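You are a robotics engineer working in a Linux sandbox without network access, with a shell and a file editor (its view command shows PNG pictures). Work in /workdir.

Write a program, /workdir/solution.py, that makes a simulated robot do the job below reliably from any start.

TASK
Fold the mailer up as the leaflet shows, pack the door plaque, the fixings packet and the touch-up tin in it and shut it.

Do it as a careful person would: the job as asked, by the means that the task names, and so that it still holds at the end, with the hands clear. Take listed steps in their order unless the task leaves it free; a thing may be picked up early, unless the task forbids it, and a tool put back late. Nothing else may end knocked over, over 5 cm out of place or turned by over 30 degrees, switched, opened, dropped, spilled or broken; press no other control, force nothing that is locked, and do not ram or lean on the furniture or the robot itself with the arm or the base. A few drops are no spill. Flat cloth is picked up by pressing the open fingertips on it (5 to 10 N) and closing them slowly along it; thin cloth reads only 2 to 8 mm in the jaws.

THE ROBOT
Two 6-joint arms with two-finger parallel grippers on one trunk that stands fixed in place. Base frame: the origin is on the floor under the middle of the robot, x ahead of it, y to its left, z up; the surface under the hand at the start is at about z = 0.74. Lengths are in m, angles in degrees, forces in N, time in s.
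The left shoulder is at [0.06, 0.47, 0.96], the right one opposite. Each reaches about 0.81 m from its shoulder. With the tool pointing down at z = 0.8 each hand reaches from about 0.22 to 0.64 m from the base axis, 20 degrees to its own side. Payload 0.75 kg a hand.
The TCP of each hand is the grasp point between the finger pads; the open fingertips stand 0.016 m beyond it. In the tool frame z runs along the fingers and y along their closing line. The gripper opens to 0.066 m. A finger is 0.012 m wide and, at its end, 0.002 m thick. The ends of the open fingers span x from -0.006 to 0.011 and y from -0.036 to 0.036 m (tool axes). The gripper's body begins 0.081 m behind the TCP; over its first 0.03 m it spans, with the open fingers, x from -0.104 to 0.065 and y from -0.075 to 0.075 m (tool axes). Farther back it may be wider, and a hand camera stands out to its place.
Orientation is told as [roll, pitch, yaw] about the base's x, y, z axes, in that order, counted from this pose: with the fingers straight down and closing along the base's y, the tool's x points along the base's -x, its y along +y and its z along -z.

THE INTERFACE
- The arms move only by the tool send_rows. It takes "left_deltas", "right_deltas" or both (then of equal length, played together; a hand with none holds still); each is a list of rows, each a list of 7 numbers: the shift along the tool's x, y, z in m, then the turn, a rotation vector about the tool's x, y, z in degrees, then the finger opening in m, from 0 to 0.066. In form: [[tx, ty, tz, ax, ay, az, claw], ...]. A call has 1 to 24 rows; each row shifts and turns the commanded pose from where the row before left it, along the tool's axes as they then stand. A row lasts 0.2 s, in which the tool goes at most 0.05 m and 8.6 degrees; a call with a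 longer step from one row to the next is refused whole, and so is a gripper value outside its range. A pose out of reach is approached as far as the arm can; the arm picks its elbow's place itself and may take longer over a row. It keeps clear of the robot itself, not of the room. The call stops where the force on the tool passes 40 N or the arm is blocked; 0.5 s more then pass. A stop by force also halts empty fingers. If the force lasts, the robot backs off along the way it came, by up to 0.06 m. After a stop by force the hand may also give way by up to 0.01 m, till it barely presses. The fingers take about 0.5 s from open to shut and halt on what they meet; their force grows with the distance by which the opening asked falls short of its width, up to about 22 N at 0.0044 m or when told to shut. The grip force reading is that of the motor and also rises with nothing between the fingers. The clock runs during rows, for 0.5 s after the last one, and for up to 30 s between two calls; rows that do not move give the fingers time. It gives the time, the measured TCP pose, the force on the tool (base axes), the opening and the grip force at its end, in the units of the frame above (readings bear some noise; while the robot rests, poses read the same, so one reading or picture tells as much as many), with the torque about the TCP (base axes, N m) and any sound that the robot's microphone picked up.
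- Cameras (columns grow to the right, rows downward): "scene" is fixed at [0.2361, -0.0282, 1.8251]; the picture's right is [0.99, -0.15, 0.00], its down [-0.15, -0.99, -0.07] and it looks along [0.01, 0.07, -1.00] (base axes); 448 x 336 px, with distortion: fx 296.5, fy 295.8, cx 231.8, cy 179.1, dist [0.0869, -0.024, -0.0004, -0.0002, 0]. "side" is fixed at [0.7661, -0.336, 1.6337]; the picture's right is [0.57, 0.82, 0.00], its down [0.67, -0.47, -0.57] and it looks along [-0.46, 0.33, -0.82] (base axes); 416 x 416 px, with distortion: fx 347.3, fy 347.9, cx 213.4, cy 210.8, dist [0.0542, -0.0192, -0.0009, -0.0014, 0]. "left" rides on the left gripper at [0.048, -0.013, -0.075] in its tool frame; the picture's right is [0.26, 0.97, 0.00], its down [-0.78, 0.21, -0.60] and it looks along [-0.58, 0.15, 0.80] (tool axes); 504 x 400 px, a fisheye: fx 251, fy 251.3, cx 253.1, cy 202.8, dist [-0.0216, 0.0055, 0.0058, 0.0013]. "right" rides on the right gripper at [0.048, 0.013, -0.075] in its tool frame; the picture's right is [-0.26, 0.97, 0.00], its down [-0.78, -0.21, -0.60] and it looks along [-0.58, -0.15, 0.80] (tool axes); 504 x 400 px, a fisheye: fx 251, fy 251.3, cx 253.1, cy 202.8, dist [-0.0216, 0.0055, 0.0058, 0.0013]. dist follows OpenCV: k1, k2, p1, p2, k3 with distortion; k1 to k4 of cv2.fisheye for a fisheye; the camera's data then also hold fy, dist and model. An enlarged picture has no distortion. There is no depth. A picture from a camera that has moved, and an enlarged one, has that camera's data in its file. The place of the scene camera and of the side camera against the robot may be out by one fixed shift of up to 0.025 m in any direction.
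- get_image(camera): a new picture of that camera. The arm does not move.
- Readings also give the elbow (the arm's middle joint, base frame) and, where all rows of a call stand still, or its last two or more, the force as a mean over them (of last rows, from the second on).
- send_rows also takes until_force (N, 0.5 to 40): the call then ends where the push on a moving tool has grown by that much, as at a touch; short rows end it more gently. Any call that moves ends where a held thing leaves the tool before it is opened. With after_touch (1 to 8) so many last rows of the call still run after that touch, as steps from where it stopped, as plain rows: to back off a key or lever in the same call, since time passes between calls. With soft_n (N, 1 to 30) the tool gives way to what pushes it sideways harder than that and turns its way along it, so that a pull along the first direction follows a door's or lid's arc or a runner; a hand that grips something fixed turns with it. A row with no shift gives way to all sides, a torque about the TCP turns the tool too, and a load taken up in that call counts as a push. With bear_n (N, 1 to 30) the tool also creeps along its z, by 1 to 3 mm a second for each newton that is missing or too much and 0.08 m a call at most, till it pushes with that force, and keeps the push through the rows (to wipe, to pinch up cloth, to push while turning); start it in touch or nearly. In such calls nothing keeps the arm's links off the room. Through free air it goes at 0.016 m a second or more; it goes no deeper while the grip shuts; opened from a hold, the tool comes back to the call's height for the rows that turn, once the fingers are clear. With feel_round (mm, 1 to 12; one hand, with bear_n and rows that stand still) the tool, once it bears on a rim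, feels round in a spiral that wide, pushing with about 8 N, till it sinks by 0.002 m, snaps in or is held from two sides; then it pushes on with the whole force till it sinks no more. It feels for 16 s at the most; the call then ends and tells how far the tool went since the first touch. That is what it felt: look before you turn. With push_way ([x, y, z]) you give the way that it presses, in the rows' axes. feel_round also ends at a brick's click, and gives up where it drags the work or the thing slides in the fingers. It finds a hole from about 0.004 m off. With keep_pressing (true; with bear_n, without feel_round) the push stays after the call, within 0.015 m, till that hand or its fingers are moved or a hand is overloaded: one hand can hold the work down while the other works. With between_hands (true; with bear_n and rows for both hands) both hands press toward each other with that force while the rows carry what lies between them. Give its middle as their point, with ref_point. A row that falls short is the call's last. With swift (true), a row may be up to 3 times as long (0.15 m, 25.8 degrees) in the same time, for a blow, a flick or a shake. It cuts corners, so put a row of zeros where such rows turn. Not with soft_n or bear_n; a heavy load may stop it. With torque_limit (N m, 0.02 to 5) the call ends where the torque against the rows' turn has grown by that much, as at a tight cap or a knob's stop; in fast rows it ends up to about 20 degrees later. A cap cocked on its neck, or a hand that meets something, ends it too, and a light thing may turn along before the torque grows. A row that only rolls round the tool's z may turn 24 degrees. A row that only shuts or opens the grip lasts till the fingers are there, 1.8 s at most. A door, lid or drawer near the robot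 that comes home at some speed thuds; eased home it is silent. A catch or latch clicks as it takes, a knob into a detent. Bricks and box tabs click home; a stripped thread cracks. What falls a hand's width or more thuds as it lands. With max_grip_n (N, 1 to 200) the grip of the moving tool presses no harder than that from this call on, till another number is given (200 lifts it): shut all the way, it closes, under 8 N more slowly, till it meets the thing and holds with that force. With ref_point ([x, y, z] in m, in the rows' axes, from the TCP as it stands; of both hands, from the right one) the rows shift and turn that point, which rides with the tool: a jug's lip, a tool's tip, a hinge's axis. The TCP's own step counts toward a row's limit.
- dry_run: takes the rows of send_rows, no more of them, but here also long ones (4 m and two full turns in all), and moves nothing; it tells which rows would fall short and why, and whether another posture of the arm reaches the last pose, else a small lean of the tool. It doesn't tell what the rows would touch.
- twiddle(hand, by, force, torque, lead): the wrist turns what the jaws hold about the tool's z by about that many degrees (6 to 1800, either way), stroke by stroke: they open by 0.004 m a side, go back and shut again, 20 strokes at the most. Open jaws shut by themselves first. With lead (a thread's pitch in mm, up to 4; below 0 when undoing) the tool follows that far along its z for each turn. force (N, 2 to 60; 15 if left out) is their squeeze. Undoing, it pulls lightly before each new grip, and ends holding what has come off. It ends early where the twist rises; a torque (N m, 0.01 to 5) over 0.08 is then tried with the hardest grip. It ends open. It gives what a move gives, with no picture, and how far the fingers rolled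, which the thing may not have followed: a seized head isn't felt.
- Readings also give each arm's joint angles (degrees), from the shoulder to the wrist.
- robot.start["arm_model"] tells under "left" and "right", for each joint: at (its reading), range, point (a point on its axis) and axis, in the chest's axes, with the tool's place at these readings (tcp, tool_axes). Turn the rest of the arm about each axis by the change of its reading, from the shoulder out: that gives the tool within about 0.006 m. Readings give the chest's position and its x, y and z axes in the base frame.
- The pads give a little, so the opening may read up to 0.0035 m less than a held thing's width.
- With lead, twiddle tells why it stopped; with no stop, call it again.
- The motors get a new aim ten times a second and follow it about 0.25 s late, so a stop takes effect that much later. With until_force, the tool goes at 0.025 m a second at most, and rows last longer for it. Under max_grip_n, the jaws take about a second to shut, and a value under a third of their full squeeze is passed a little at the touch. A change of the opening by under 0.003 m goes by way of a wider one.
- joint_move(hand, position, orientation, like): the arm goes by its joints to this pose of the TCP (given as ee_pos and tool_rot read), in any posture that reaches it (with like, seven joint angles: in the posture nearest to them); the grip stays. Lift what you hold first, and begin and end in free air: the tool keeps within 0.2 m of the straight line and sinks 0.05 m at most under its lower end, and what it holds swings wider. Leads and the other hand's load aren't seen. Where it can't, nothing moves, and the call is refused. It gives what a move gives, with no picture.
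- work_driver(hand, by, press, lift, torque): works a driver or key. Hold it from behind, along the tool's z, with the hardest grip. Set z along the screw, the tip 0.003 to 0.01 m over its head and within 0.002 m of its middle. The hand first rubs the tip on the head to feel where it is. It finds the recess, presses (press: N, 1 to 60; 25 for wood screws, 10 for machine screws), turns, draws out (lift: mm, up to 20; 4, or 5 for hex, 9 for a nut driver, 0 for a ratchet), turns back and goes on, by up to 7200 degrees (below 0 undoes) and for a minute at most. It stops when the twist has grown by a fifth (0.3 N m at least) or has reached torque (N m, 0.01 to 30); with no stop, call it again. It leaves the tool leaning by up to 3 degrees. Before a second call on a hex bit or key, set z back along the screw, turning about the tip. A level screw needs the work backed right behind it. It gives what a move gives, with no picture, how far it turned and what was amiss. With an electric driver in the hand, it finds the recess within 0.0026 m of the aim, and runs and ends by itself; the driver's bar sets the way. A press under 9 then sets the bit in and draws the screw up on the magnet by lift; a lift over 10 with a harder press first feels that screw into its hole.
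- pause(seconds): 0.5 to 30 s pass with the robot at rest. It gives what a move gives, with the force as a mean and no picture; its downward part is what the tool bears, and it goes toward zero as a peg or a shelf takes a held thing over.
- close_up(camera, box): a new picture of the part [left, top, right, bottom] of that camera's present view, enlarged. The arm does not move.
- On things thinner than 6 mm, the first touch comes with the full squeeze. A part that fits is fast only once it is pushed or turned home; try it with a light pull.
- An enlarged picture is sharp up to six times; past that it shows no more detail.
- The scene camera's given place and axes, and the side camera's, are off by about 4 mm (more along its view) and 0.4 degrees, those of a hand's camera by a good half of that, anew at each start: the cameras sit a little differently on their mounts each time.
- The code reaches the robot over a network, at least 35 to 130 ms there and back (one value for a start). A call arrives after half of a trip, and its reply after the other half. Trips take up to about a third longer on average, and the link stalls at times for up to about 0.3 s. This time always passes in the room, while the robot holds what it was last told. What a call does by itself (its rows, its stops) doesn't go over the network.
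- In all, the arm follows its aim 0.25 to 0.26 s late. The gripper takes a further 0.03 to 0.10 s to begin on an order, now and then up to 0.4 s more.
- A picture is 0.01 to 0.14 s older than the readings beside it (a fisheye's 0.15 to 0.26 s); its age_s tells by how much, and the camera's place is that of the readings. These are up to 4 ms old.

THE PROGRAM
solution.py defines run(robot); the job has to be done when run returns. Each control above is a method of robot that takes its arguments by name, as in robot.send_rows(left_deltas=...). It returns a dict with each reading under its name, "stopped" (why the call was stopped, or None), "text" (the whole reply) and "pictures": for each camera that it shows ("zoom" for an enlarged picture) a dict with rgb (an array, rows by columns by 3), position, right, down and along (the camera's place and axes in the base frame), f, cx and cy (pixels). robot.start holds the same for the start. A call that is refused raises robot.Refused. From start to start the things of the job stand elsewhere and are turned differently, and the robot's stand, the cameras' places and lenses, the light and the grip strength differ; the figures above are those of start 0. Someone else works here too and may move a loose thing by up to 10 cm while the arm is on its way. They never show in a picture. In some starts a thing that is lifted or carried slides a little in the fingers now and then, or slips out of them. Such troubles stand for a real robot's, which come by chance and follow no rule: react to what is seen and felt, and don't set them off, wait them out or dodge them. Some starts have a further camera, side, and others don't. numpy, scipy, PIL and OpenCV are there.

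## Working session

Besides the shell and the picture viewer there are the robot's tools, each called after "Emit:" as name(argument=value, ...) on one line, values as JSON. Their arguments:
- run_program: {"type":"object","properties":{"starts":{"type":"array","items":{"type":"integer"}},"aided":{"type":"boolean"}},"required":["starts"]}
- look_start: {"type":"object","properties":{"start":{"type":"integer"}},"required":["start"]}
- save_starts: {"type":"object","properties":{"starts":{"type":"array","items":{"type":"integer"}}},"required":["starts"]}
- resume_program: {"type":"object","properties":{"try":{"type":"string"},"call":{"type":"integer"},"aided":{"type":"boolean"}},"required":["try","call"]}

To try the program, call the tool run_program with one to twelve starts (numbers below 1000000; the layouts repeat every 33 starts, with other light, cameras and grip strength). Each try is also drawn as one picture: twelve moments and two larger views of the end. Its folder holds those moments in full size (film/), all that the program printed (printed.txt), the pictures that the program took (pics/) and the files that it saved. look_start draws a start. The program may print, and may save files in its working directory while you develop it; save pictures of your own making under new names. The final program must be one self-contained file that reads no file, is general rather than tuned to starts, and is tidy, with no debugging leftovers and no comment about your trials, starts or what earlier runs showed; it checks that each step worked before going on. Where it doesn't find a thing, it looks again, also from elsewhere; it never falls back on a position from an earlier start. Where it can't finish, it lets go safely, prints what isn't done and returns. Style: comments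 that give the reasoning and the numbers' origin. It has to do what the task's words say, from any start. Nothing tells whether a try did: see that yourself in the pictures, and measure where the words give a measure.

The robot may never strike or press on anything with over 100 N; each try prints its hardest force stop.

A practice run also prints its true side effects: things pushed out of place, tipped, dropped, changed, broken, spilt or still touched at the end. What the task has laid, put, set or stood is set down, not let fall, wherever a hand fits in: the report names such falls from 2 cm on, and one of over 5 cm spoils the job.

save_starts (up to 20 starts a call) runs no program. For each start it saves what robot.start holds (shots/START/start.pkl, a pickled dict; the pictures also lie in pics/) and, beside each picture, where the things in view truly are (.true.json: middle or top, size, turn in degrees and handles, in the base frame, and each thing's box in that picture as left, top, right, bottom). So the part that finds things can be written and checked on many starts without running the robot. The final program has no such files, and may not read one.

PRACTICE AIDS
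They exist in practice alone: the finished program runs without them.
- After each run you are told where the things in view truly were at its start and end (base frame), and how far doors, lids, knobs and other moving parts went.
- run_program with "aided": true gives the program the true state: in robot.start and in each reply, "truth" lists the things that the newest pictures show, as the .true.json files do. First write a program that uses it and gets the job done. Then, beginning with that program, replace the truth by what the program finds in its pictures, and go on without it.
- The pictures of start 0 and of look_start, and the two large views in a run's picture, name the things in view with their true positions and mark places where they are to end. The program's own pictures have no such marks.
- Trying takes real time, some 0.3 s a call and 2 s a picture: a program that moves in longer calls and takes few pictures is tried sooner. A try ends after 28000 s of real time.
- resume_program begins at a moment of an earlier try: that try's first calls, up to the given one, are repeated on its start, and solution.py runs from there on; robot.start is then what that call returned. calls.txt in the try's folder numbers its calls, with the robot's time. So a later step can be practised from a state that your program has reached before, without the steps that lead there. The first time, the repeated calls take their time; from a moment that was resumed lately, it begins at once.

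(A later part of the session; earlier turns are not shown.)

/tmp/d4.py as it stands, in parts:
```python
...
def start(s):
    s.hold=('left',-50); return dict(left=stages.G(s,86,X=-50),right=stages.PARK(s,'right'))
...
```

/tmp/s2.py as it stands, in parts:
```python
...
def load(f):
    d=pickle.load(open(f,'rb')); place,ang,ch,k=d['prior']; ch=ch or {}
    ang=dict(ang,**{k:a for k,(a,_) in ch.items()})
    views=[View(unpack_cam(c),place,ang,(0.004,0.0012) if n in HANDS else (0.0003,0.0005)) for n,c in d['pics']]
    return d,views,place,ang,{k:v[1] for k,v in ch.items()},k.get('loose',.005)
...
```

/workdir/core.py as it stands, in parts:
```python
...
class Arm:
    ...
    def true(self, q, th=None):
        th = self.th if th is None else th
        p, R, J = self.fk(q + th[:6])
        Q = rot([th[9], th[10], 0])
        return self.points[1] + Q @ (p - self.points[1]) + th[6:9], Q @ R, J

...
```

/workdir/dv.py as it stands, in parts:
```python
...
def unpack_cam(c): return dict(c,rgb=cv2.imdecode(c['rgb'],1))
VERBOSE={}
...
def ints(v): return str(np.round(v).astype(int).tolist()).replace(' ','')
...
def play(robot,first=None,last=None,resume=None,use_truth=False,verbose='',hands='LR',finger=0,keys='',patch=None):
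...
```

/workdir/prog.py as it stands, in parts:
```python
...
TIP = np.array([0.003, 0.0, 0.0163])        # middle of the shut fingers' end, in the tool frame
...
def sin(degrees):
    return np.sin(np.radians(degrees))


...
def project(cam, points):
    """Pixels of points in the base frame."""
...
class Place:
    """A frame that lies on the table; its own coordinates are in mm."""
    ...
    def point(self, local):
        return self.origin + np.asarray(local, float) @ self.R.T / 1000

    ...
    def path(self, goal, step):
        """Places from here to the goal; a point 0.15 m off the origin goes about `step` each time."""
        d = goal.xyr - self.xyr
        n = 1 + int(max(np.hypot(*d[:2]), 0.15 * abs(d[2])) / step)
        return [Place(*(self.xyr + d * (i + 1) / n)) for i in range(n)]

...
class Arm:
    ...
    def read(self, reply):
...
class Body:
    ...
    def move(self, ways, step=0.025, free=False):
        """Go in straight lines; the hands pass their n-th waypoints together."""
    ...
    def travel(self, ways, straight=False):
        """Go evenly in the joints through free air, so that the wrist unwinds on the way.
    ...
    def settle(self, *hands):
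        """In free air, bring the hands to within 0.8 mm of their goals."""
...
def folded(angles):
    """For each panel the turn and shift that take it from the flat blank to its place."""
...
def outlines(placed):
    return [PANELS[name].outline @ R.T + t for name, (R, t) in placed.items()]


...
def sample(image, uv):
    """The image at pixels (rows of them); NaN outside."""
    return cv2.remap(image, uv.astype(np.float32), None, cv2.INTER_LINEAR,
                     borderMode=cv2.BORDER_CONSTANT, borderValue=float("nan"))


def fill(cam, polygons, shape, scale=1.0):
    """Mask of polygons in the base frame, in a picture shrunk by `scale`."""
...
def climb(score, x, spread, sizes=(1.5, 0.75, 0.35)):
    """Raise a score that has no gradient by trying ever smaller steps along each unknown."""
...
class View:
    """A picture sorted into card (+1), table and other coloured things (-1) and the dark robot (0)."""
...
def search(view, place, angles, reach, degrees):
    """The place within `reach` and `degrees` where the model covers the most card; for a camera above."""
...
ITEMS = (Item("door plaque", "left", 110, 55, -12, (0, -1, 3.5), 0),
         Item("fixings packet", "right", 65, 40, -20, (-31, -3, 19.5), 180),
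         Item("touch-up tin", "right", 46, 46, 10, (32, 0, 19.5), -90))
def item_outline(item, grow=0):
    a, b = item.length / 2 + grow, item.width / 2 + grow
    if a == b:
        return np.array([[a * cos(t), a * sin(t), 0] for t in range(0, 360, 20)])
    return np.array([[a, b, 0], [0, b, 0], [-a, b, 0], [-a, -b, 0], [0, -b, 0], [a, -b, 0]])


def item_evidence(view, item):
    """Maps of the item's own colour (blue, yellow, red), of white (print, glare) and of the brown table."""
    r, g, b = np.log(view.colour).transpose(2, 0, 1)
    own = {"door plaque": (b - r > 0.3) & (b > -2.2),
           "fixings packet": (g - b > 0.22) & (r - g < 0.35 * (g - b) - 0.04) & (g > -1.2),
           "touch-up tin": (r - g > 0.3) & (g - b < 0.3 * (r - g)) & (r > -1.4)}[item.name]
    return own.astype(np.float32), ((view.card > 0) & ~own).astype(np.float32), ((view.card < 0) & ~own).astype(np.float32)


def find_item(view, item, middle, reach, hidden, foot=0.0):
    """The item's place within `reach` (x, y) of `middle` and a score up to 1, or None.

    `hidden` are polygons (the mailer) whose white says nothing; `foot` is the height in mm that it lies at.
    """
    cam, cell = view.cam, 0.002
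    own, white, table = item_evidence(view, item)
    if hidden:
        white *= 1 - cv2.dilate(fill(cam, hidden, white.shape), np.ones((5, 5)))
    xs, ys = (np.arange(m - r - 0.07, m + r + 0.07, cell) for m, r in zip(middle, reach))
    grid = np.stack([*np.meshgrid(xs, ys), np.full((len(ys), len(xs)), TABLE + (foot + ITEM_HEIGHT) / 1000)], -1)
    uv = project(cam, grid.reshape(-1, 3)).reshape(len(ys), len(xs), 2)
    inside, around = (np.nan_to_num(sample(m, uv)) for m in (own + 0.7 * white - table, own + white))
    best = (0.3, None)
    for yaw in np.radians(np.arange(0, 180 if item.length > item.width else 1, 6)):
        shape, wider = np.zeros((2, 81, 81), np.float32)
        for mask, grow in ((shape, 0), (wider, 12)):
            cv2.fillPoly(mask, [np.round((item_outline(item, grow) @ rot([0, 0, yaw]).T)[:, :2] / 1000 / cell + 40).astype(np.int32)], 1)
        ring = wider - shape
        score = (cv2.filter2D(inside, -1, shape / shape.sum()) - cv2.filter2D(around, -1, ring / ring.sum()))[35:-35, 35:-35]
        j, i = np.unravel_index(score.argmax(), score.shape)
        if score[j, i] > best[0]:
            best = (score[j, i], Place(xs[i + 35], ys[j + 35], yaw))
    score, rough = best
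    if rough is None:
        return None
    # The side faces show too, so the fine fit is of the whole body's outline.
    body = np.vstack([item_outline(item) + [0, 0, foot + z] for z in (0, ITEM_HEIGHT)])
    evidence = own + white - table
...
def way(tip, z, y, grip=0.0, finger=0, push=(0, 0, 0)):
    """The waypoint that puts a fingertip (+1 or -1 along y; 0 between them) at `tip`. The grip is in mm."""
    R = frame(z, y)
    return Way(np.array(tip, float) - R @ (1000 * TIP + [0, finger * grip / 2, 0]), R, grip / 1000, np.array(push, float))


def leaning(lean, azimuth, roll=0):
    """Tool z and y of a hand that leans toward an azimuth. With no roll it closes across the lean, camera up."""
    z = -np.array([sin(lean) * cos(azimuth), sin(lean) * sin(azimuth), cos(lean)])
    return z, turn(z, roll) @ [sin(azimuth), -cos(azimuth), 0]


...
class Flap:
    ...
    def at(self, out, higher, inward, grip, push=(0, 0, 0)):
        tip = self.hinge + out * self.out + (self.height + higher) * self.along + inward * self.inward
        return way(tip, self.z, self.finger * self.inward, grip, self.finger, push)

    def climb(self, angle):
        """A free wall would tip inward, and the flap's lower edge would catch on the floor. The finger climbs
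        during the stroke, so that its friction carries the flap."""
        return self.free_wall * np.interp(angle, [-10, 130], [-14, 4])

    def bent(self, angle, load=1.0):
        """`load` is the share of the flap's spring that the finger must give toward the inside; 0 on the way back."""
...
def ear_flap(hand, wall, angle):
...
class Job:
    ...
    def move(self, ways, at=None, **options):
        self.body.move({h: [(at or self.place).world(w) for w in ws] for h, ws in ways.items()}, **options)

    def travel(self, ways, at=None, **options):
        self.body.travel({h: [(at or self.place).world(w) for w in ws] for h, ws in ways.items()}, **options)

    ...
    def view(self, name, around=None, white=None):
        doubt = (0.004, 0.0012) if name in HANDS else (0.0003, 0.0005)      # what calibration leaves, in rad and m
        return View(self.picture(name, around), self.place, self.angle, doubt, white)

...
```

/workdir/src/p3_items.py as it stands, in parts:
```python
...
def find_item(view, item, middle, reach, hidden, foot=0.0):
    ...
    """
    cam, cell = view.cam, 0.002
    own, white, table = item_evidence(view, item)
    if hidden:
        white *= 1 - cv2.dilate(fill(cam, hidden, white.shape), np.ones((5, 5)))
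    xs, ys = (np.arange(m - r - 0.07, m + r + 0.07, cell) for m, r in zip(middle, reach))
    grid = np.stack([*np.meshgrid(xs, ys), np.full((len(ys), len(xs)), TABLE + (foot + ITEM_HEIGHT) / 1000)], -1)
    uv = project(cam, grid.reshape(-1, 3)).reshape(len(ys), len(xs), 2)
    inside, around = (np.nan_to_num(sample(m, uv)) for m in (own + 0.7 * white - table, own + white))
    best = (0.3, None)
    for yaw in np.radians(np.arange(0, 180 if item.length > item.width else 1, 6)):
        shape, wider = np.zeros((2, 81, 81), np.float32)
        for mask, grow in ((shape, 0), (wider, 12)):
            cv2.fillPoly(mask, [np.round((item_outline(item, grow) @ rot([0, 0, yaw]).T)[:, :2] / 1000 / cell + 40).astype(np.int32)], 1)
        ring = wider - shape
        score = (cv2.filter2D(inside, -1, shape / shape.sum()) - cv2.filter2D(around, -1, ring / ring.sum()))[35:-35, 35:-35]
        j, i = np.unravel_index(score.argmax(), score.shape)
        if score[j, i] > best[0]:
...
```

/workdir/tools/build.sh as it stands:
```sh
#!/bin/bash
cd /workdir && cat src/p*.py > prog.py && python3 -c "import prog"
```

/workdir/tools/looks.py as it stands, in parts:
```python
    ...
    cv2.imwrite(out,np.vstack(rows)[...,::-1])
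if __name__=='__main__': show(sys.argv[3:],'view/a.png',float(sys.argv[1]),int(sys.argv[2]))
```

```bash
cd /workdir; cp prog.py /tmp/prog_old.py; python3 - <<'E'
import re
p='src/p3_items.py'; s=open(p).read()
a=s.index('def item_evidence'); b=s.index('def find_item')
s=s[:a]+'''def item_evidence(view, item, table_uv):
    """Maps of the item's own colour (blue, yellow, red), of white (print, glare) and of the brown table.

    Colours are taken against the table's, seen at the pixels `table_uv`: white is often too bright to show the cast.
    """
    r, g, b = np.log(view.colour).transpose(2, 0, 1)
    red, yellow = r - g, g - b
    seen = np.stack([sample(m, table_uv).ravel() for m in (red, yellow, view.card)], 1)
    brown = seen[(seen[:, 2] < 0) & (seen[:, 0] > 0.1) & (seen[:, 1] > 0.1)]
    usual = np.median(brown, 0) if len(brown) > 200 else (0.3, 0.33)
    red, yellow = red - usual[0], yellow - usual[1]         # white now lies at about -0.3 in both
    own = {"door plaque": (red + yellow < -0.95) & (b > -2.2),
           "fixings packet": (yellow - red > 0.2) & (red < -0.02) & (g > -1.3),
           "touch-up tin": (red - yellow > 0.22) & (yellow < 0) & (red > -0.1) & (r > -1.4)}[item.name]
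    return own.astype(np.float32), ((view.card > 0) & ~own).astype(np.float32), ((view.card < 0) & ~own).astype(np.float32)


'''+s[b:]
s=s.replace('''    own, white, table = item_evidence(view, item)
    if hidden:
        white *= 1 - cv2.dilate(fill(cam, hidden, white.shape), np.ones((5, 5)))
    xs,''','''    xs,''')
s=s.replace('''    inside, around =''','''    own, white, table = item_evidence(view, item, uv)
    white *= 1 - cv2.dilate(fill(cam, hidden, white.shape), np.ones((5, 5)))
    inside, around =''')
s=s.replace('''        j, i = np.unravel''','''        score[:, xs[35:-35] < 0.22] = 0         # the table ends there
        j, i = np.unravel''')
open(p,'w').write(s)
E
tools/build.sh; cat > /tmp/i3.py <<'E'
import sys; sys.path.insert(0,'/workdir'); sys.path.insert(0,'/tmp')
from dv import *
import prog_old
seen=set()
def err(r,t,it):
    if not r: return 'None'
    e=(r[0].xyr-t.xyr)*[1000,1000,57.3]; e[2]=(e[2]+90)%180-90 if it.length>46 else 0
    return f'{r[1]:.2f}{ints(e)}'
for f in sorted(glob.glob('/workdir/runs/10[35]*/item*.pkl')):
    d=pickle.load(open(f,'rb')); n,c=d['pics'][-1]; it=[i for i in ITEMS if i.name==d['item'][0]][0]
    if not d['truth']: continue
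    key=(f.split('/')[3][4:],it.name,n,ints(c['position']*50))
    if key in seen: continue
    seen.add(key)
    w=(d.get('white') or {}).get(n)
    if w is None and n!='scene': continue
    c=unpack_cam(c); v=View(c,d['place'],d['angles'],(0,0),w); a=d['args'] or ((0.44,0),(0.28,.56)); h=[d['place'].point(p) for p in outlines(folded(d['angles']))]
    print(f[14:-4],it.name[-6:],n,len(d['args']),err(prog_old.find_item(v,it,*a,h),d['truth'],it),err(find_item(v,it,*a,h),d['truth'],it))
E
time python3 /tmp/i3.py
```

```text
103_start14/item003 plaque scene 0 0.82[3,3,2] 0.64[3,3,2]
103_start14/item004 packet scene 0 0.84[-1,2,-5] 0.81[0,2,3]
103_start14/item005 up tin scene 0 None None
103_start22/item003 plaque scene 0 0.84[1,0,0] 0.67[1,0,0]
103_start22/item004 packet scene 0 0.48[1,4,-6] 0.72[2,0,7]
103_start22/item005 up tin scene 0 0.71[1,-1,0] 0.75[1,-1,0]
103_start27/item003 plaque scene 0 0.77[2,0,-1] 0.65[2,0,-1]
103_start27/item004 packet scene 0 0.63[2,4,0] 0.76[3,1,2]
103_start27/item005 up tin scene 0 0.65[-1,3,0] 0.77[-1,3,0]
103_start3/item003 plaque scene 0 0.77[1,2,0] 0.75[1,2,0]
103_start3/item004 packet scene 0 0.75[0,3,-3] 0.79[0,3,1]
103_start3/item005 up tin scene 0 None None
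103_start8/item003 plaque scene 0 0.74[2,0,4] 0.79[2,0,4]
103_start8/item004 packet scene 0 0.39[0,3,5] 0.85[2,1,-1]
103_start8/item005 up tin scene 0 0.71[2,1,0] 0.61[2,1,0]
105_start14/item008 packet right 2 0.60[1,1,0] 0.82[1,1,0]
105_start14/item038 plaque left 2 0.78[-3,0,-1] 0.74[-3,0,-1]
105_start14/item041 packet right 2 0.75[-1,0,-1] 0.84[-2,0,-1]
105_start14/item044 up tin right 2 0.78[-2,1,0] 0.80[-2,1,0]
105_start27/item036 plaque left 2 0.84[-3,-4,0] 0.81[-3,-3,0]
105_start27/item039 packet right 2 0.76[-1,3,1] 0.82[-2,1,0]
105_start27/item042 up tin right 2 0.79[0,1,0] 0.80[0,1,0]
105_start3/item008 packet right 2 0.69[1,2,0] 0.80[0,2,-1]
105_start3/item039 plaque left 2 0.70[0,-1,0] 0.60[0,-1,0]
105_start3/item042 packet right 2 0.63[0,2,0] 0.71[0,1,1]
105_start3/item045 up tin right 2 0.75[-2,2,0] 0.77[-2,2,0]
105_start30/item003 plaque scene 0 0.69[1,0,-2] 0.77[1,0,-2]
105_start30/item004 packet scene 0 0.68[0,3,-1] 0.81[1,2,0]
105_start30/item005 up tin scene 0 0.46[-4,6,0] 0.49[-4,5,0]
105_start30/item006 up tin right 0 None 0.61[5,1,0]
105_start30/item007 up tin left 0 0.50[2,6,0] 0.59[2,6,0]
105_start30/item008 plaque left 2 0.75[-2,0,0] 0.78[-2,0,0]
105_start30/item009 plaque left 2 0.74[1,0,-1] 0.77[1,0,-1]
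105_start30/item010 plaque left 2 0.75[-1,0,-1] 0.77[-1,0,-1]
105_start30/item011 packet right 2 None 0.80[1,3,0]
105_start30/item013 packet right 2 None 0.81[2,3,0]
105_start31/item003 plaque scene 0 0.79[3,1,0] 0.73[3,1,0]
105_start31/item004 packet scene 0 0.49[1,2,-4] 0.74[2,2,0]
105_start31/item005 up tin scene 0 0.73[-3,4,0] 0.79[-1,4,0]
105_start31/item006 packet right 0 0.80[3,1,3] 0.90[2,0,0]
105_start31/item007 plaque left 2 0.73[-3,-1,0] 0.76[-3,-1,0]
105_start31/item008 packet right 2 0.43[0,2,1] 0.63[0,2,0]
105_start8/item007 plaque left 2 0.74[0,-1,0] 0.76[0,-1,0]
105_start8/item008 up tin right 2 0.58[0,0,0] 0.68[0,0,0]
105_start8/item043 up tin right 2 0.67[-3,0,0] 0.73[-3,0,0]
105_start9/item003 plaque scene 0 0.88[3,1,0] 0.82[3,1,0]
105_start9/item004 packet scene 0 0.56[2,1,-2] 0.57[2,1,-2]
105_start9/item005 up tin scene 0 0.75[0,3,0] 0.80[0,3,0]
105_start9/item006 plaque left 2 0.85[0,0,0] 0.82[0,0,0]
105_start9/item007 packet right 2 0.48[0,2,0] 0.76[0,1,0]
105_start9/item008 up tin right 2 0.76[-1,1,0] 0.77[-1,1,0]
real	0m23.644s
user	0m27.774s
sys	0m0.366s
```

```bash
cd /workdir; sed -i 's/red + yellow < -0.95/red + yellow < -0.9/' src/p3_items.py; tools/build.sh; cat > /tmp/i4.py <<'E'
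import sys; sys.path.insert(0,'/workdir'); sys.path.insert(0,'/tmp')
from dv import *
import json
for s in range(36):
    st=pickle.load(open(f'shots/{s}/start.pkl','rb')); o=f'{s}'
    for n in ('scene',):
        c=st['pictures'][n]; T={t['name']:t for t in json.load(open(f'shots/{s}/pics/000_{n}.true.json'))['things']}
        if 'mailer' not in T: p=Place(.33,0,-1.57)
        else: p=Place(*T['mailer']['centre'][:2],np.radians(T['mailer']['yaw']))
        v=View(c,p,{},(0,0)); h=[p.point(q) for q in outlines(folded({}))]
        for it in ITEMS:
            r=find_item(v,it,(0.44,0),(0.28,.56),h); t=T.get(it.name)
            o+=' | '+('None' if not r else f'{r[1]:.2f}')+('(unseen)' if not t else '' if not r else f' {np.linalg.norm(r[0].xyr[:2]-t["centre"][:2])*1000:.0f}')
    print(o)
E
python3 /tmp/i4.py
```

```text
0 | None | 0.63 8 | 0.47 7
1 | 0.73 0 | 0.81 6 | 0.78 9
2 | 0.41 843 | 0.59 23 | 0.71 23
3 | 0.31 716 | 0.82 17 | 0.73 15
4 | 0.83 17 | 0.59 12 | 0.82 14
5 | 0.74 8 | 0.62 4 | 0.77 8
6 | 0.80 6 | 0.40 6 | 0.73 6
7 | 0.69 4 | 0.69 8 | 0.73 10
8 | 0.46 19 | 0.85 11 | 0.38 413
9 | 0.83 13 | 0.64 8 | 0.77 15
10 | 0.51 6 | 0.74 5 | 0.66 5
11 | 0.80 16 | 0.82 22 | 0.67 23
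12 | 0.78 4 | 0.59 10 | 0.72 7
13 | None | 0.75 23 | 0.80 19
14 | 0.43 4 | 0.75 3 | 0.76 8
15 | 0.75 8 | 0.80 11 | 0.74 14
16 | 0.84 6 | 0.71 6 | 0.76 7
17 | 0.50 18 | 0.85 19 | 0.77 15
18 | 0.81 6 | 0.37 617 | 0.81 5
19 | 0.39 783 | 0.81 12 | None
20 | 0.64 8 | 0.83 27 | 0.55 27
21 | 0.75 3 | 0.47 13 | 0.76 11
22 | 0.37 5 | 0.67 1 | 0.73 4
23 | 0.77 15 | 0.39 240 | 0.64 18
24 | 0.69 13 | 0.40 111 | 0.77 6
25 | 0.76 8 | None | 0.63 6
26 | 0.55 9 | 0.66 3 | 0.78 4
27 | 0.72 8 | 0.77 11 | 0.74 9
28 | 0.37 567 | 0.81 6 | None
29 | 0.43 11 | 0.64 8 | 0.72 10
30 | 0.50 732 | 0.60 16 | 0.62 10
31 | 0.58 7 | 0.86 11 | 0.49 17
32 | 0.48 18 | 0.80 12 | 0.66 19
33 | 0.40 675 | 0.63 6 | 0.67 8
34 | 0.42 534 | 0.81 8 | 0.33 10
35 | 0.73 4 | 0.65 4 | 0.71 5
```

```bash
cd /workdir; ls runs/105_start31 runs/105_start31/film; grep -n "" runs/105_start31/calls.txt | sed -n 118,135p | cut -c1-200
```

```text
runs/105_start31:
calls.txt
ck_carry_forward.pkl
ck_clear_table.pkl
ck_crease_front.pkl
ck_drag_blank.pkl
ck_lift_back.pkl
ck_pinch_back.pkl
ck_pry_wing.pkl
ck_raise_front.pkl
ck_survey.pkl
film
film.png
item003.pkl
item004.pkl
item005.pkl
item006.pkl
item007.pkl
item008.pkl
log.txt
look001.pkl
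look002.pkl
look009.pkl
look010.pkl
look011.pkl
look012.pkl
look013.pkl
look014.pkl
look015.pkl
look016.pkl
look017.pkl
look018.pkl
look019.pkl
look020.pkl
look021.pkl
pics
printed.txt
solution.py

runs/105_start31/film:
00_0s.png
01_18s.png
02_30s.png
03_43s.png
04_60s.png
05_79s.png
06_102s.png
07_126s.png
08_156s.png
09_176s.png
10_215s.png
11_255s.png
118:118 183.3 s get_image
119:119 183.4 s get_image
120:120 188.7 s send_rows
121:121 190.3 s send_rows
122:122 191.2 s send_rows
123:123 192.2 s send_rows
124:124 193.2 s send_rows
125:125 198.6 s send_rows
126:126 201.1 s pause
127:127 203.7 s send_rows
128:128 203.7 s close_up
129:129 203.8 s get_image
130:130 203.9 s get_image
131:131 206.7 s send_rows
132:132 207.7 s send_rows
133:133 208.6 s send_rows
134:134 209.6 s send_rows
135:135 214.9 s send_rows
```

```bash
cd /workdir; cat > /tmp/i5.py <<'E'
import sys; sys.path.insert(0,'/workdir'); sys.path.insert(0,'/tmp')
from dv import *
import json
ims=[]
for s,k in ((30,0),(2,0),(34,0),(19,0),(8,2),(18,1),(23,1),(24,1),(6,1),(21,1),(34,2),(26,0)):
    st=pickle.load(open(f'shots/{s}/start.pkl','rb')); n='scene'
    c=st['pictures'][n]; T={t['name']:t for t in json.load(open(f'shots/{s}/pics/000_{n}.true.json'))['things']}
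    p=Place(*T['mailer']['centre'][:2],np.radians(T['mailer']['yaw']))
    v=View(c,p,{},(0,0)); h=[p.point(q) for q in outlines(folded({}))]; it=ITEMS[k]
    r=find_item(v,it,(0.44,0),(0.28,.56),h); im=c['rgb'].copy()
    cv2.polylines(im,[np.round(project(c,r[0].point(item_outline(it,8)+[0,0,16]))).astype(np.int32)],True,(0,255,0),1)
    cv2.putText(im,f'{s} {it.name} {r[1]:.2f}',(3,14),0,.5,(255,255,0)); ims.append(cv2.resize(im,(400,300)))
cv2.imwrite('view/a.png',np.vstack([np.hstack(ims[i:i+4]) for i in range(0,12,4)])[...,::-1])
E
python3 /tmp/i5.py
```

```text
(no output)
```

View /workdir/view/a.png

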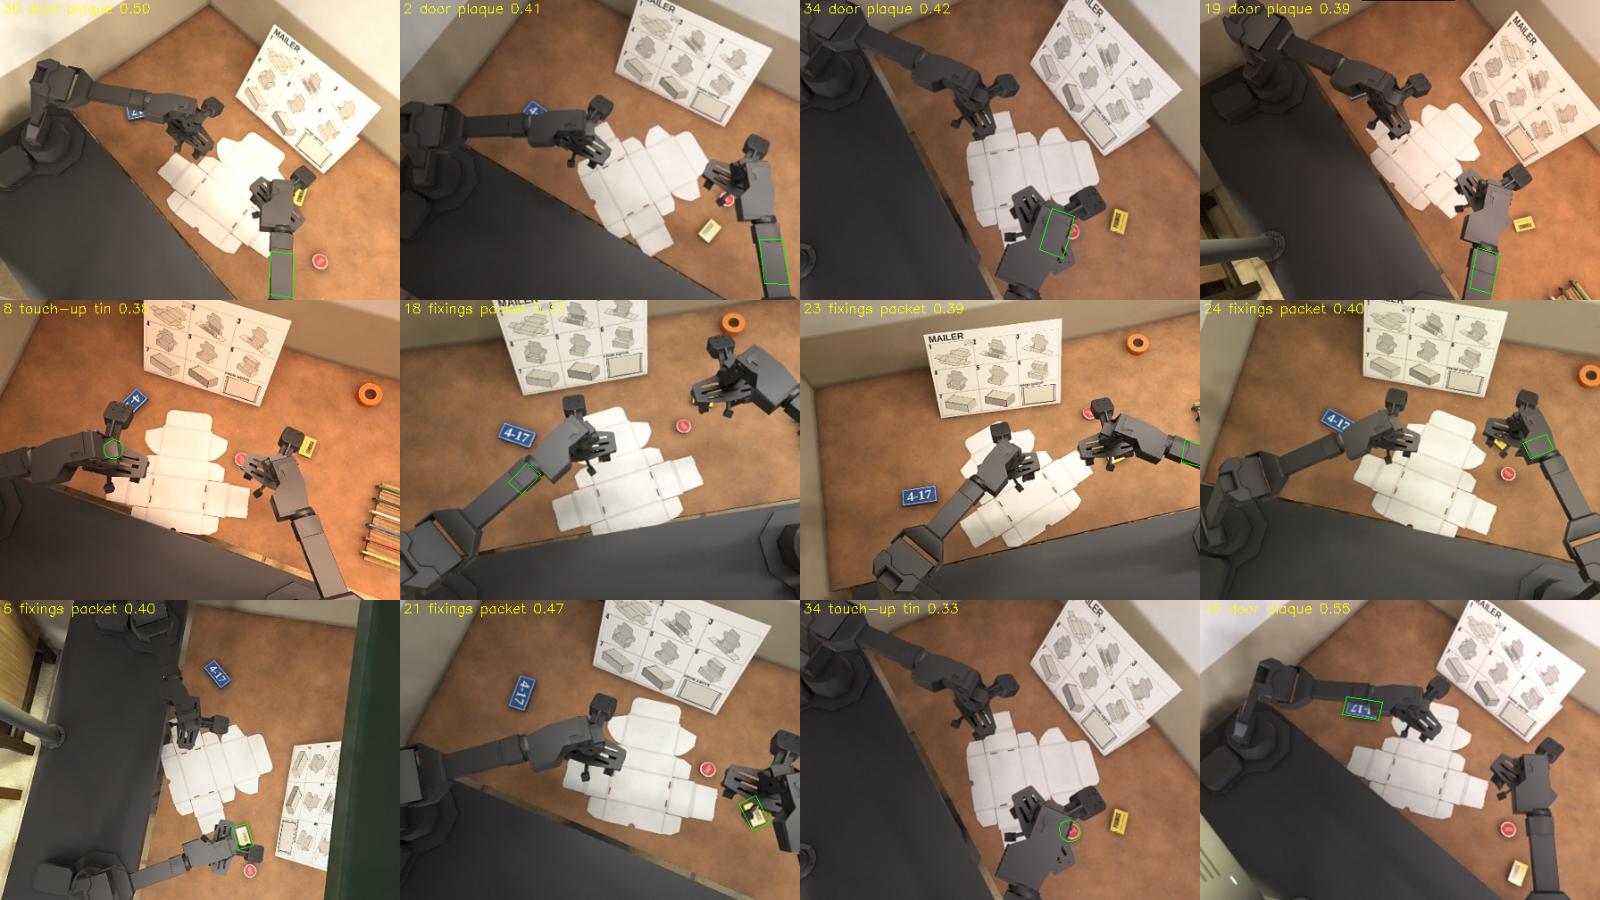

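```bash
cd /workdir; python3 - <<'E'
p='src/p3_items.py'; s=open(p).read()
s=s.replace('''    inside, around = (np.nan_to_num(sample(m, uv)) for m in (own + 0.7 * white - table, own + white))
''','''    # White counts for the item only next to its own colour: the grey arms look like dim white.
    near = cv2.dilate(cv2.morphologyEx(np.nan_to_num(sample(own, uv)).round(), cv2.MORPH_OPEN, np.ones((2, 2))), np.ones((15, 15)))
    inside = np.nan_to_num(sample(own - table, uv) + (0.3 + 0.4 * near) * sample(white, uv))
    around = np.nan_to_num(sample(own + white, uv))
''')
open(p,'w').write(s)
E
tools/build.sh; python3 /tmp/i4.py | awk '{printf "%s;  ", $0} NR%2==0{print ""}'; python3 /tmp/i3.py | awk '{print $1,$2,$(NF)}' | awk '{printf "%s;  ", $0} NR%3==0{print ""}'
```

```text
0 | None | 0.63 8 | 0.47 7;  1 | 0.72 0 | 0.81 6 | 0.78 9;  
2 | 0.34 14 | 0.50 23 | 0.71 23;  3 | None | 0.82 17 | 0.73 15;  
4 | 0.83 17 | 0.42 12 | 0.82 14;  5 | 0.74 8 | 0.47 4 | 0.77 8;  
6 | 0.80 6 | None | 0.73 6;  7 | 0.69 4 | 0.61 8 | 0.73 10;  
8 | 0.46 19 | 0.85 11 | 0.36 16;  9 | 0.83 13 | 0.49 8 | 0.77 15;  
10 | 0.51 6 | 0.74 5 | 0.66 5;  11 | 0.80 16 | 0.82 22 | 0.67 23;  
12 | 0.78 4 | 0.59 10 | 0.72 7;  13 | None | 0.75 23 | 0.80 19;  
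14 | 0.43 4 | 0.75 3 | 0.76 8;  15 | 0.75 8 | 0.80 11 | 0.74 14;  
16 | 0.84 6 | 0.67 6 | 0.76 7;  17 | 0.50 18 | 0.85 19 | 0.77 15;  
18 | 0.81 6 | None | 0.81 5;  19 | None | 0.81 12 | None;  
20 | 0.64 8 | 0.83 27 | 0.55 27;  21 | 0.75 3 | 0.47 13 | 0.76 11;  
22 | 0.37 5 | 0.67 1 | 0.73 4;  23 | 0.77 15 | None | 0.64 18;  
24 | 0.69 13 | None | 0.77 6;  25 | 0.76 8 | None | 0.63 6;  
26 | 0.55 9 | 0.66 3 | 0.78 4;  27 | 0.72 8 | 0.77 11 | 0.74 9;  
28 | None | 0.81 6 | None;  29 | 0.43 11 | 0.64 8 | 0.72 10;  
30 | None | 0.60 16 | 0.62 10;  31 | 0.58 7 | 0.86 11 | 0.49 17;  
32 | 0.48 18 | 0.80 12 | 0.66 19;  33 | None | 0.63 6 | 0.67 8;  
34 | None | 0.81 8 | 0.33 10;  35 | 0.73 4 | 0.65 4 | 0.71 5;  
103_start14/item003 plaque 0.77[3,3,2];  103_start14/item004 packet 0.81[0,2,3];  103_start14/item005 up None;  
103_start22/item003 plaque 0.78[1,0,0];  103_start22/item004 packet 0.72[2,0,7];  103_start22/item005 up 0.75[1,-1,0];  
103_start27/item003 plaque 0.74[2,0,-1];  103_start27/item004 packet 0.76[3,1,2];  103_start27/item005 up 0.77[-1,3,0];  
103_start3/item003 plaque 0.82[1,2,0];  103_start3/item004 packet 0.79[0,3,1];  103_start3/item005 up None;  
103_start8/item003 plaque 0.80[2,0,4];  103_start8/item004 packet 0.85[2,1,-1];  103_start8/item005 up 0.61[2,1,0];  
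105_start14/item008 packet 0.82[1,1,0];  105_start14/item038 plaque 0.77[-3,0,-1];  105_start14/item041 packet 0.84[-2,0,-1];  
105_start14/item044 up 0.80[-2,1,0];  105_start27/item036 plaque 0.83[-3,-4,0];  105_start27/item039 packet 0.82[-2,1,0];  
105_start27/item042 up 0.80[0,1,0];  105_start3/item008 packet 0.80[0,2,-1];  105_start3/item039 plaque 0.63[0,-1,0];  
105_start3/item042 packet 0.71[0,1,1];  105_start3/item045 up 0.77[-2,2,0];  105_start30/item003 plaque 0.80[1,0,-2];  
105_start30/item004 packet 0.81[1,2,0];  105_start30/item005 up 0.49[-4,5,0];  105_start30/item006 up 0.61[5,1,0];  
105_start30/item007 up 0.59[2,6,0];  105_start30/item008 plaque 0.80[-2,0,0];  105_start30/item009 plaque 0.79[1,0,-1];  
105_start30/item010 plaque 0.79[-1,0,-1];  105_start30/item011 packet 0.80[1,3,0];  105_start30/item013 packet 0.81[2,3,0];  
105_start31/item003 plaque 0.79[3,1,0];  105_start31/item004 packet 0.74[2,2,0];  105_start31/item005 up 0.79[-1,4,0];  
105_start31/item006 packet 0.90[2,0,0];  105_start31/item007 plaque 0.77[-3,-1,0];  105_start31/item008 packet 0.63[0,2,0];  
105_start8/item007 plaque 0.78[0,-1,0];  105_start8/item008 up 0.68[0,0,0];  105_start8/item043 up 0.73[-3,0,0];  
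105_start9/item003 plaque 0.88[3,1,0];  105_start9/item004 packet None;  105_start9/item005 up 0.80[0,3,0];  
105_start9/item006 plaque 0.86[0,0,0];  105_start9/item007 packet 0.76[0,1,0];  105_start9/item008 up 0.77[-1,1,0];  
```

```bash
cd /workdir; cat solution.py; cat runs/108_start3/printed.txt | cut -c1-200 | tail -40; cat /tmp/e3.py
```

```text
import sys; sys.path.insert(0,"/workdir")
from dv import *
def P(self):
    self.leave_wall('right'); self.travel({"right": [way((200, -20, 160), *leaning(30, -20))]}); self.look()
    lid = self.angle["lid"]
    first = over_lid(lid - 3, 108)
    self.travel({"left": [way((-170, 20, 250), *leaning(44, 185), 60), shifted(first, -35, 0, 75)]})
    self.move({"left": [first]}, free=True)
    VERBOSE['in']=['']
    for a in np.linspace(lid + 2, 58, 14):
        self.move({"left": [over_lid(a, 106)]})
    self.body.pause(1.5)
    self.picture('left'); self.picture('scene',self.surroundings(.05))
    self.move({"left": [over_lid(a, radius) for a, radius in ((46, 112), (34, 120), (24, 132), (24, 175))]})
    self.look({"lid": (22, 7)}, loose=0.01, sought="lid")
    save(self,'bring_lid_forward')
def run(robot): play(robot,first='left_wing',resume='105_start3',hands='L',finger=1,keys='lid tuck back',patch=P)
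#50  575s moved[-11,5,1] err[ 0.1 -1.   0.3] Lfe=89(+6) sh0.68
     588s L[  2.3 105.3 170.9] e[2,-2,6] g60.3 F[13,14,-3] tuck=45.4 lid=-17.9 back=82.5  [353,-6]-90.0
     589s L[  0.7  95.9 175.5] e[1,-1,6] g60.4 F[13,15,-3] tuck=45.8 lid=-13.4 back=82.5  [353,-6]-89.0
     590s L[  1.1  85.7 179.7] e[1,-1,7] g60.4 F[13,15,-2] tuck=46.9 lid=-10.9 back=82.5  [349,-6]-90.0
     591s L[ -0.2  74.5 181.7] e[0,-1,7] g60.4 F[13,15,-3] tuck=48.1 lid=-10.6 back=82.5  [339,-6]-89.0
     591s L[ -0.3  64.2 183.2] e[0,0,8] g60.4 F[12,14,-2] tuck=50.3 lid=-9.2 back=82.5  [333,-6]-89.0
     592s L[ -0.4  52.8 184.4] e[0,-1,9] g60.4 F[13,13,-1] tuck=52.9 lid=-7.3 back=82.5  [327,-6]-89.0
     593s L[ -0.5  42.6 184.9] e[0,0,11] g60.4 F[11,12,-1] tuck=55.5 lid=-2.6 back=82.5  [327,-6]-89.0
     594s L[ -0.3  31.4 184.3] e[0,0,12] g60.4 F[10,12,-1] tuck=59.2 lid=2.6 back=82.5  [327,-6]-89.0
     594s L[ -0.6  20.8 179.7] e[-1,-1,11] g60.4 F[11,12,0] tuck=61.7 lid=10.6 back=82.5  [327,-6]-89.0
     595s L[  0.5  11.1 175.4] e[1,0,12] g60.4 F[12,11,-1] tuck=60.7 lid=18.2 back=82.5  [327,-6]-89.0
     596s L[  0.    2.1 172. ] e[0,0,14] g60.4 F[11,9,0] tuck=59.6 lid=24.1 back=82.5  [327,-6]-89.0
     597s L[  0.5  -4.7 167.5] e[0,2,16] g60.4 F[9,10,1] tuck=56.8 lid=28.4 back=82.5  [325,-6]-89.0
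     598s L[  2.8 -15.7 162.5] e[2,-1,19] g60.2 F[2,2,9] tuck=56.1 lid=35.3 back=82.5  [325,-7]-89.0
     599s L[  2.7 -25.7 142.1] e[2,-5,7] g63.8 F[1,0,10] tuck=46.8 lid=51.9 back=82.5 t4 [324,-6]-89.0
    pause:273 601s L[  2.5 -26.4 141.6] e[2,-6,6] g63.9 F[1,-1,9] tuck=46.1 lid=52.4 back=82.5 t4 [325,-6]-89.0
   >>  602.9 ['stopped in row 5 (left hand): the held thing left the tool; the commanded pose is now the measured one']
     603s L[ -0.4  -5.7 171.1] e[-1,-11,-65] g57.8 F[3,4,3] tuck=48.5 lid=29 back=82.5  [331,-3]-89.0
     604s L[ -0.8   2.9 237.2] e[-1,-4,2] g59.6 F[1,2,-6] tuck=48.5 lid=24  [331,-3]-89.0
#51  604s moved[-2,-22,0] err[-0.9 -0.2  0.2] lid=24(-1) sh0.62
== bring_lid_forward 379
import sys; sys.path.insert(0,'/workdir')
from dry2 import *
for x in map(float,sys.argv[1:]):
  print('--',x)
  j=Dry(); j.thr=-99; j.stand_back(); j.place=Place(.365,0,-np.pi/2); j.body.error=lambda h:np.zeros(3); j.PACK_SPOT=(x,0,-90); j.white={'left':0,'right':0}
  j.angle={'back':84,'front':84,'lid':-22,'tuck':45}
  for h in HANDS: j.angle.update({f'{h} {k}':v for k,v in (('outer',90),('top',80),('inner',100),('wing',0),('back ear',90),('front ear',90))})
  j.travel({'left':[side_pinch('left',0,Y=2,forward=24)]})
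  try:
    j.right_wing(); j.thr=6; j.card=True; j.left_wing()
    j.items=dict(zip(ITEMS,[Place(.298,.356,.4),Place(.5,-.358,2.6),Place(.384,-.418,0)])); j.pack_items()
    j.bring_lid_forward(); j.card=False; j.place=Place(x-.025,0,-np.pi/2); j.shut_lid()
  except Trouble as e: print(e)
```

```bash
cd /workdir; grep -H "moved\[" runs/*/log.txt | grep -v "survey\|calibrate" | python3 -c "
import sys,re
for l in sys.stdin:
    m=re.search(r'moved\[(-?\d+),(-?\d+),(-?\d+)',l); x,y,a=map(int,m.groups())
    if abs(x)+abs(y)>22: print(l[:130].rstrip())
"; grep -h "calibrate" runs/*/log.txt | cut -c1-60 | sort | uniq | head -30; python3 - <<'E'
import pickle,numpy as np
st=pickle.load(open('shots/3/start.pkl','rb')); print(st['arm_model']['right']['range'])
E
```

```text
    if self.calibrate():
    ok=Job.calibrate(s); s.gauge=None; p=s.truth()
  File "/workdir/dv.py", line 89, in calibrate
  File "/workdir/prog.py", line 1159, in calibrate
#2 calibrate:1169 19s moved[-1,2,0] err[ 1.1 -1.7 -0.1]  sup
#2 calibrate:1169 20s moved[-1,3,0] err[ 1.  -2.8  0.1]  sup
#2 calibrate:1169 20s moved[-6,12,0] err[  8.3 -11.7   0.4] 
#2 calibrate:1169 20s moved[2,-5,0] err[-2.4  4.8 -0. ]  sup
#2 calibrate:1169 20s moved[4,14,0] err[ -3.4 -13.    0.1]  
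#2 calibrate:1212 19s moved[-1,2,0] err[ 1.3 -1.6 -0.1]  sh0
#2 calibrate:1212 20s moved[-1,3,0] err[ 1.  -2.8  0.1]  sh0
#2 calibrate:1212 20s moved[-4,10,0] err[ 4.4 -9.8  0.5]  sh
#2 calibrate:1212 20s moved[-5,12,0] err[  8.5 -11.6   0.5] 
#2 calibrate:1212 20s moved[2,-5,0] err[-2.2  4.7 -0. ]  sh0
#2 calibrate:1212 20s moved[4,14,0] err[ -4.5 -13.6  -0.1]  
#2 calibrate:1212 20s moved[5,12,0] err[ -4.9 -11.9  -0.1]  
#2 calibrate:1212 20s moved[9,0,0] err[-8.4  0.6  0.2]  sh0.
[[-175.0, 175.0], [-104.0, 70.0], [0.0, 0.0], [2.0, 178.0], [-175.0, 175.0], [-105.0, 126.0], [-175.0, 175.0]]
```

```bash
cd /workdir; for s in 27 3 14 8; do echo "--- $s"; cat runs/105_start$s/log.txt | cut -c1-150 | grep -v "^==" | sed -n '/lift_back/,$p' | grep -v "up tin\|packet\|plaque" | sed 's/err\[[^]]*\]//' | head -24; done
```

```text
--- 27
#12 lift_back:1439 116s moved[0,0,0]  back=24(-1) Rw=10(+0) lid=0(+1) sh0.98
#13 pinch_back:1450 134s moved[0,-1,0]  Rw=2(+8) back=56(+0) sh0.86
#14 carry_forward:1458 142s moved[5,-8,1]  Rw=2(+7) back=51(+2) sh0.95
#15 crease_front:1471 160s moved[4,-2,0]  Rw=2(+5) back=54(+1) front=29(-1) sh0.96
#16 raise_front:1487 180s moved[3,3,-1]  front=86(-2) back=90(+1) Rfe=-14(+3) Lfe=-14(+2) sh0.77
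#17 fold_ear:1504 200s moved[5,-3,3]  Lfe=92(+0) sh0.71
#18 fold_ear:1504 219s moved[1,-2,1]  Lbe=92(-0) sh0.72
#19 hook_side:1518 229s moved[8,-2,2]  Li=8(-1) Lt=9(-0) Lo=9(+0) sh0.71
#20 roll_side:1529 238s moved[0,0,1]  Li=100(+8) Lo=90(+1) Lt=72(+0) sh0.66
#21 click_side:1538 241s moved[-3,6,-4]   sh0.61
   >> click_side:1542 243.8 ['heard: click, click', 'stopped in row 7 (left hand): the force on the tool passed its limit at 40 N (the readings are fr
#22 click_side:1546 247s moved[0,1,0]  Li=99(+2) Lt=80(-0) sh0.69
#23 hand_over:1561 253s moved[1,-6,2]  front=84(-1) back=88(+1) sh0.69
#24 slide:1569 257s moved[2,-9,-2]  TILT1  sh0.68
#25 fold_ear:1504 277s moved[-1,-3,0]  back=83(+2) sh0.71
#26 fold_ear:1504 303s moved[-4,0,0]  Rfe=94(+1) sh0.71
#27 hook_side:1518 312s moved[1,2,0]  Li=97(+5) Ri=8(-2) Rt=8(-2) Ro=14(+0) sh0.75
   >> roll_side:1528 319.9 ['stopped in row 11 (right hand): the held thing left the tool; the commanded pose is now the measured one']
#28 roll_side:1529 321s moved[2,3,2]  TILT1 Li=96(+6) Ri=103(+5) Ro=89(+1) Rt=71(+2) sh0.81
#29 click_side:1538 324s moved[1,0,1]  Li=96(+6) sh0.78
   >> click_side:1542 327.4 ['heard: click, click']
#30 click_side:1546 330s moved[1,-3,-1]  Li=96(+6) Ri=101(+1) Rt=79(+1) sh0.69
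#31 slide:1569 335s moved[5,-8,-2]  Li=96(+6) sh0.61
#32 crease_tuck:1598 357s moved[0,-3,1]  Li=95(+6) Rw=10(-0) lid=-19(-3) tuck=44(+1) sh0.72
--- 3
#14 lift_back:1439 136s moved[1,0,0]  back=25(-0) Rw=9(+0) lid=1(+1) sh0.98
#15 pinch_back:1450 154s moved[0,0,0]  Rw=-2(+11) back=55(+0) sh0.91
#16 carry_forward:1458 162s moved[5,-6,1]  Rw=2(+7) back=52(+1) sh0.91
#17 crease_front:1471 179s moved[1,-1,-1]  Rw=3(+1) back=54(+1) front=30(-1) sh0.97
#18 raise_front:1487 199s moved[0,1,-2]  front=86(+1) back=86(+0) Rfe=-14(+2) Lfe=-14(+2) sh0.96
#19 fold_ear:1504 220s moved[6,-6,5]  Lfe=14(+0) sh0.92
#20 fold_ear:1504 236s moved[0,1,0]  Lfe=94(+0) sh0.96
#21 fold_ear:1504 254s moved[1,0,0]  Lbe=92(-0) sh0.95
#22 hook_side:1518 264s moved[2,-2,1]  TILT1 Li=7(-1) Lt=8(-1) Lo=12(+1) sh0.96
   >> roll_side:1528 271.1 ['stopped in row 7 (left hand): the held thing left the tool; the commanded pose is now the measured one']
#23 roll_side:1529 273s moved[-1,1,0]  Lt=66(+6) Li=107(+1) Lo=90(+0) sh0.90
#24 click_side:1538 276s moved[0,1,-1]   sh0.89
   >> click_side:1542 285.2 ['heard: click, click']
#25 click_side:1546 288s moved[0,-3,1]  Lt=78(+1) Li=101(-1) sh0.87
#26 hand_over:1561 293s moved[4,-10,4]  TILT1 back=87(+0) front=83(-1) sh0.82
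#27 slide:1569 298s moved[0,-10,-5]  TILT2  sh0.71
#28 fold_ear:1504 320s moved[-4,2,0]  TILT1  sh0.77
#29 fold_ear:1504 345s moved[0,1,0]  TILT1 Rfe=93(-0) sh0.85
#30 hook_side:1518 354s moved[2,-4,-1]  Ri=8(-2) Rt=9(-3) Ro=13(+4) sh0.86
   >> roll_side:1527 359.4 ['stopped in row 17 (right hand): the held thing left the tool; the commanded pose is now the measured one']
#31 roll_side:1529 363s moved[1,2,1]  TILT3 Ri=97(+11) Ro=89(+0) Rt=75(-2) sh0.52
#32 click_side:1538 367s moved[1,11,4]   sh0.76
   >> click_side:1542 370.2 ['heard: click, click']
#33 click_side:1546 373s moved[1,1,1]  Rt=78(+1) Ri=101(+0) sh0.75
--- 14
#14 lift_back:1439 127s moved[-1,-1,0]  back=24(-0) Rw=10(+0) lid=0(+1) sh0.98
#15 pinch_back:1450 145s moved[0,-1,0]  Rw=2(+8) back=55(-0) lid=-6(+2) sh0.94
#16 carry_forward:1458 153s moved[5,-10,2]  Rw=2(+8) back=54(+1) sh0.94
#17 crease_front:1471 170s moved[1,-5,1]  TILT1 Rw=3(+6) back=55(+0) front=29(-1) sh0.94
#18 raise_front:1487 190s moved[1,2,0]  Rw=0(+7) front=86(+0) back=90(-0) Rfe=-14(+7) Lfe=-14(+2) sh0.92
#19 fold_ear:1504 210s moved[5,-3,4]  Lfe=93(-0) Rfe=-14(+7) sh0.91
#20 fold_ear:1504 228s moved[0,-1,1]  Lbe=91(-0) Rfe=-14(+7) sh0.91
#21 hook_side:1518 238s moved[4,-6,3]  Li=9(-0) Lt=10(-1) Lo=11(+1) sh0.92
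   >> roll_side:1528 246.3 ['stopped in row 11 (left hand): the held thing left the tool; the commanded pose is now the measured one']
#22 roll_side:1529 247s moved[-1,0,0]  Li=101(+7) Lo=89(+1) Lt=72(-0) sh0.79
#23 click_side:1538 251s moved[1,4,-2]  Li=103(+5) Lt=78(-5) sh0.78
   >> click_side:1542 253.4 ['heard: click, click']
#24 click_side:1546 256s moved[0,1,0]  Li=99(+2) Lt=80(-1) sh0.72
#25 hand_over:1561 262s moved[3,-9,3]  TILT1 back=86(+1) front=85(-1) sh0.89
#26 slide:1569 266s moved[1,-7,-3]  TILT1  sh0.78
#27 fold_ear:1504 288s moved[-2,1,-1]  TILT1 Li=95(+6) Lt=86(-6) sh0.78
#28 fold_ear:1504 312s moved[-2,2,0]  Li=94(+7) Lt=86(-7) Rfe=92(+1) sh0.83
#29 hook_side:1518 322s moved[2,-2,-1]  Li=94(+7) Lt=86(-6) Ri=8(+1) Rt=8(+0) Ro=13(-0) sh0.83
   >> roll_side:1528 328.9 ['stopped in row 7 (right hand): the held thing left the tool; the commanded pose is now the measured one']
#30 roll_side:1529 330s moved[0,2,1]  TILT2 Li=94(+7) Lt=86(-7) Ri=109(-1) Ro=90(-1) Rt=69(+2) sh0.54
#31 click_side:1538 334s moved[0,0,1]  Li=94(+7) Lt=86(-7) sh0.78
   >> click_side:1542 338.8 ['heard: click, click']
#32 click_side:1546 341s moved[0,-1,-1]  TILT1 Li=94(+7) Ri=100(+1) Rt=79(-0) Lt=86(-7) sh0.72
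#33 slide:1569 346s moved[4,-7,-2]  Li=94(+7) Lt=86(-7) sh0.74
--- 8
#13 lift_back:1439 121s moved[0,0,0]  back=25(-0) Rw=10(+0) lid=0(+1) sh0.99
#14 pinch_back:1450 139s moved[0,0,0]  Rw=2(+8) back=54(+0) sh0.91
#15 carry_forward:1458 147s moved[2,-10,1]  Rw=2(+8) back=52(+1) sh0.93
#16 crease_front:1471 164s moved[-1,-3,-1]  Rw=2(+1) back=54(+0) front=29(-1) sh0.93
#17 raise_front:1487 184s moved[0,3,-1]  front=86(-0) back=89(+0) Rfe=-12(+6) Lfe=-12(-0) sh0.74
#18 fold_ear:1504 205s moved[2,-2,2]  Lfe=94(-0) Rfe=-12(+6) sh0.71
#19 fold_ear:1504 223s moved[1,0,1]  Lbe=88(-0) Rfe=-12(+1) sh0.85
#20 hook_side:1518 233s moved[3,-3,2]  Li=9(-1) Lt=9(-1) Lo=10(+1) sh0.91
   >> roll_side:1528 240.5 ['stopped in row 10 (left hand): the held thing left the tool; the commanded pose is now the measured one']
#21 roll_side:1529 242s moved[-1,1,-1]  Lt=69(+2) Li=106(+0) Lo=90(+0) sh0.83
#22 click_side:1538 245s moved[-1,2,-1]   sh0.76
   >> click_side:1542 248.4 ['heard: click, click']
#23 click_side:1546 251s moved[-1,1,0]  Li=100(+1) Lt=79(-0) sh0.80
#24 hand_over:1561 257s moved[2,-7,3]  back=88(+0) front=84(-1) sh0.74
#25 slide:1569 260s moved[1,-12,-4]   sh0.76
#26 fold_ear:1504 283s moved[-1,0,-1]   sh0.80
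#27 fold_ear:1504 308s moved[-4,4,0]  Rfe=94(+1) sh0.85
#28 hook_side:1518 317s moved[0,3,0]  Ri=8(+0) Rt=9(-0) Ro=13(-0) sh0.85
   >> roll_side:1527 322.2 ['stopped in row 17 (right hand): the held thing left the tool; the commanded pose is now the measured one']
#29 roll_side:1529 326s moved[-2,1,1]  TILT2 Ri=96(+12) Ro=89(-2) Rt=76(-3) sh0.58
#30 click_side:1538 330s moved[1,10,4]  Li=97(+5) sh0.64
   >> click_side:1542 332.6 ['heard: click, click', 'stopped in row 6 (right hand): the force on the tool passed its limit at 45 N (the readings are f
   >> click_side:1542 334.0 ['stopped in row 4 (right hand): the force on the tool passed its limit at 40 N (the readings are from after the']
#31 click_side:1546 337s moved[0,-5,-3]  Li=97(+5) Rt=81(-2) Ri=99(+2) sh0.70
```

```bash
cd /workdir; cat > solution.py <<'E'
import sys; sys.path.insert(0,"/workdir")
from dv import *
def P(self):
    hand,wall,name='left','front','left front ear'; via=[way((-120, -70, 140), *leaning(25, 190, 50), 40)]
    flap, start = ear_flap(hand, wall, self.angle[wall]), min(self.angle.get(name, 0), 0)
    behind = 39 * sin(start) - 16
    VERBOSE['in']=['']
    def shot(w):
        print('want',np.round(w.p+w.R@(1000*TIP+[0,w.grip*500,0]),1)); self.move({hand:[w]}); self.robot.get_image(camera='left')
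    self.travel({hand: via + [flap.at(100, 50, -10, 40)]})
    self.move({hand: [flap.at(95, 40, -10, 40), flap.at(70, 15, behind - 2, 40)]}, free=True)
    self.robot.get_image(camera='left')
    self.move({hand: [flap.at(40, flap.climb(start), behind, 40)]}, free=True)
    self.body.settle(hand); self.robot.get_image(camera='left')
    for a in (*np.linspace(start - 5, 40, 10)[::2], 50, 70, 90): shot(flap.bent(a))
def run(robot): play(robot,first='raise_front',resume='105_start31',hands='L',finger=1,keys='Lfe front back',patch=P)
E
```

```text
(no output)
```

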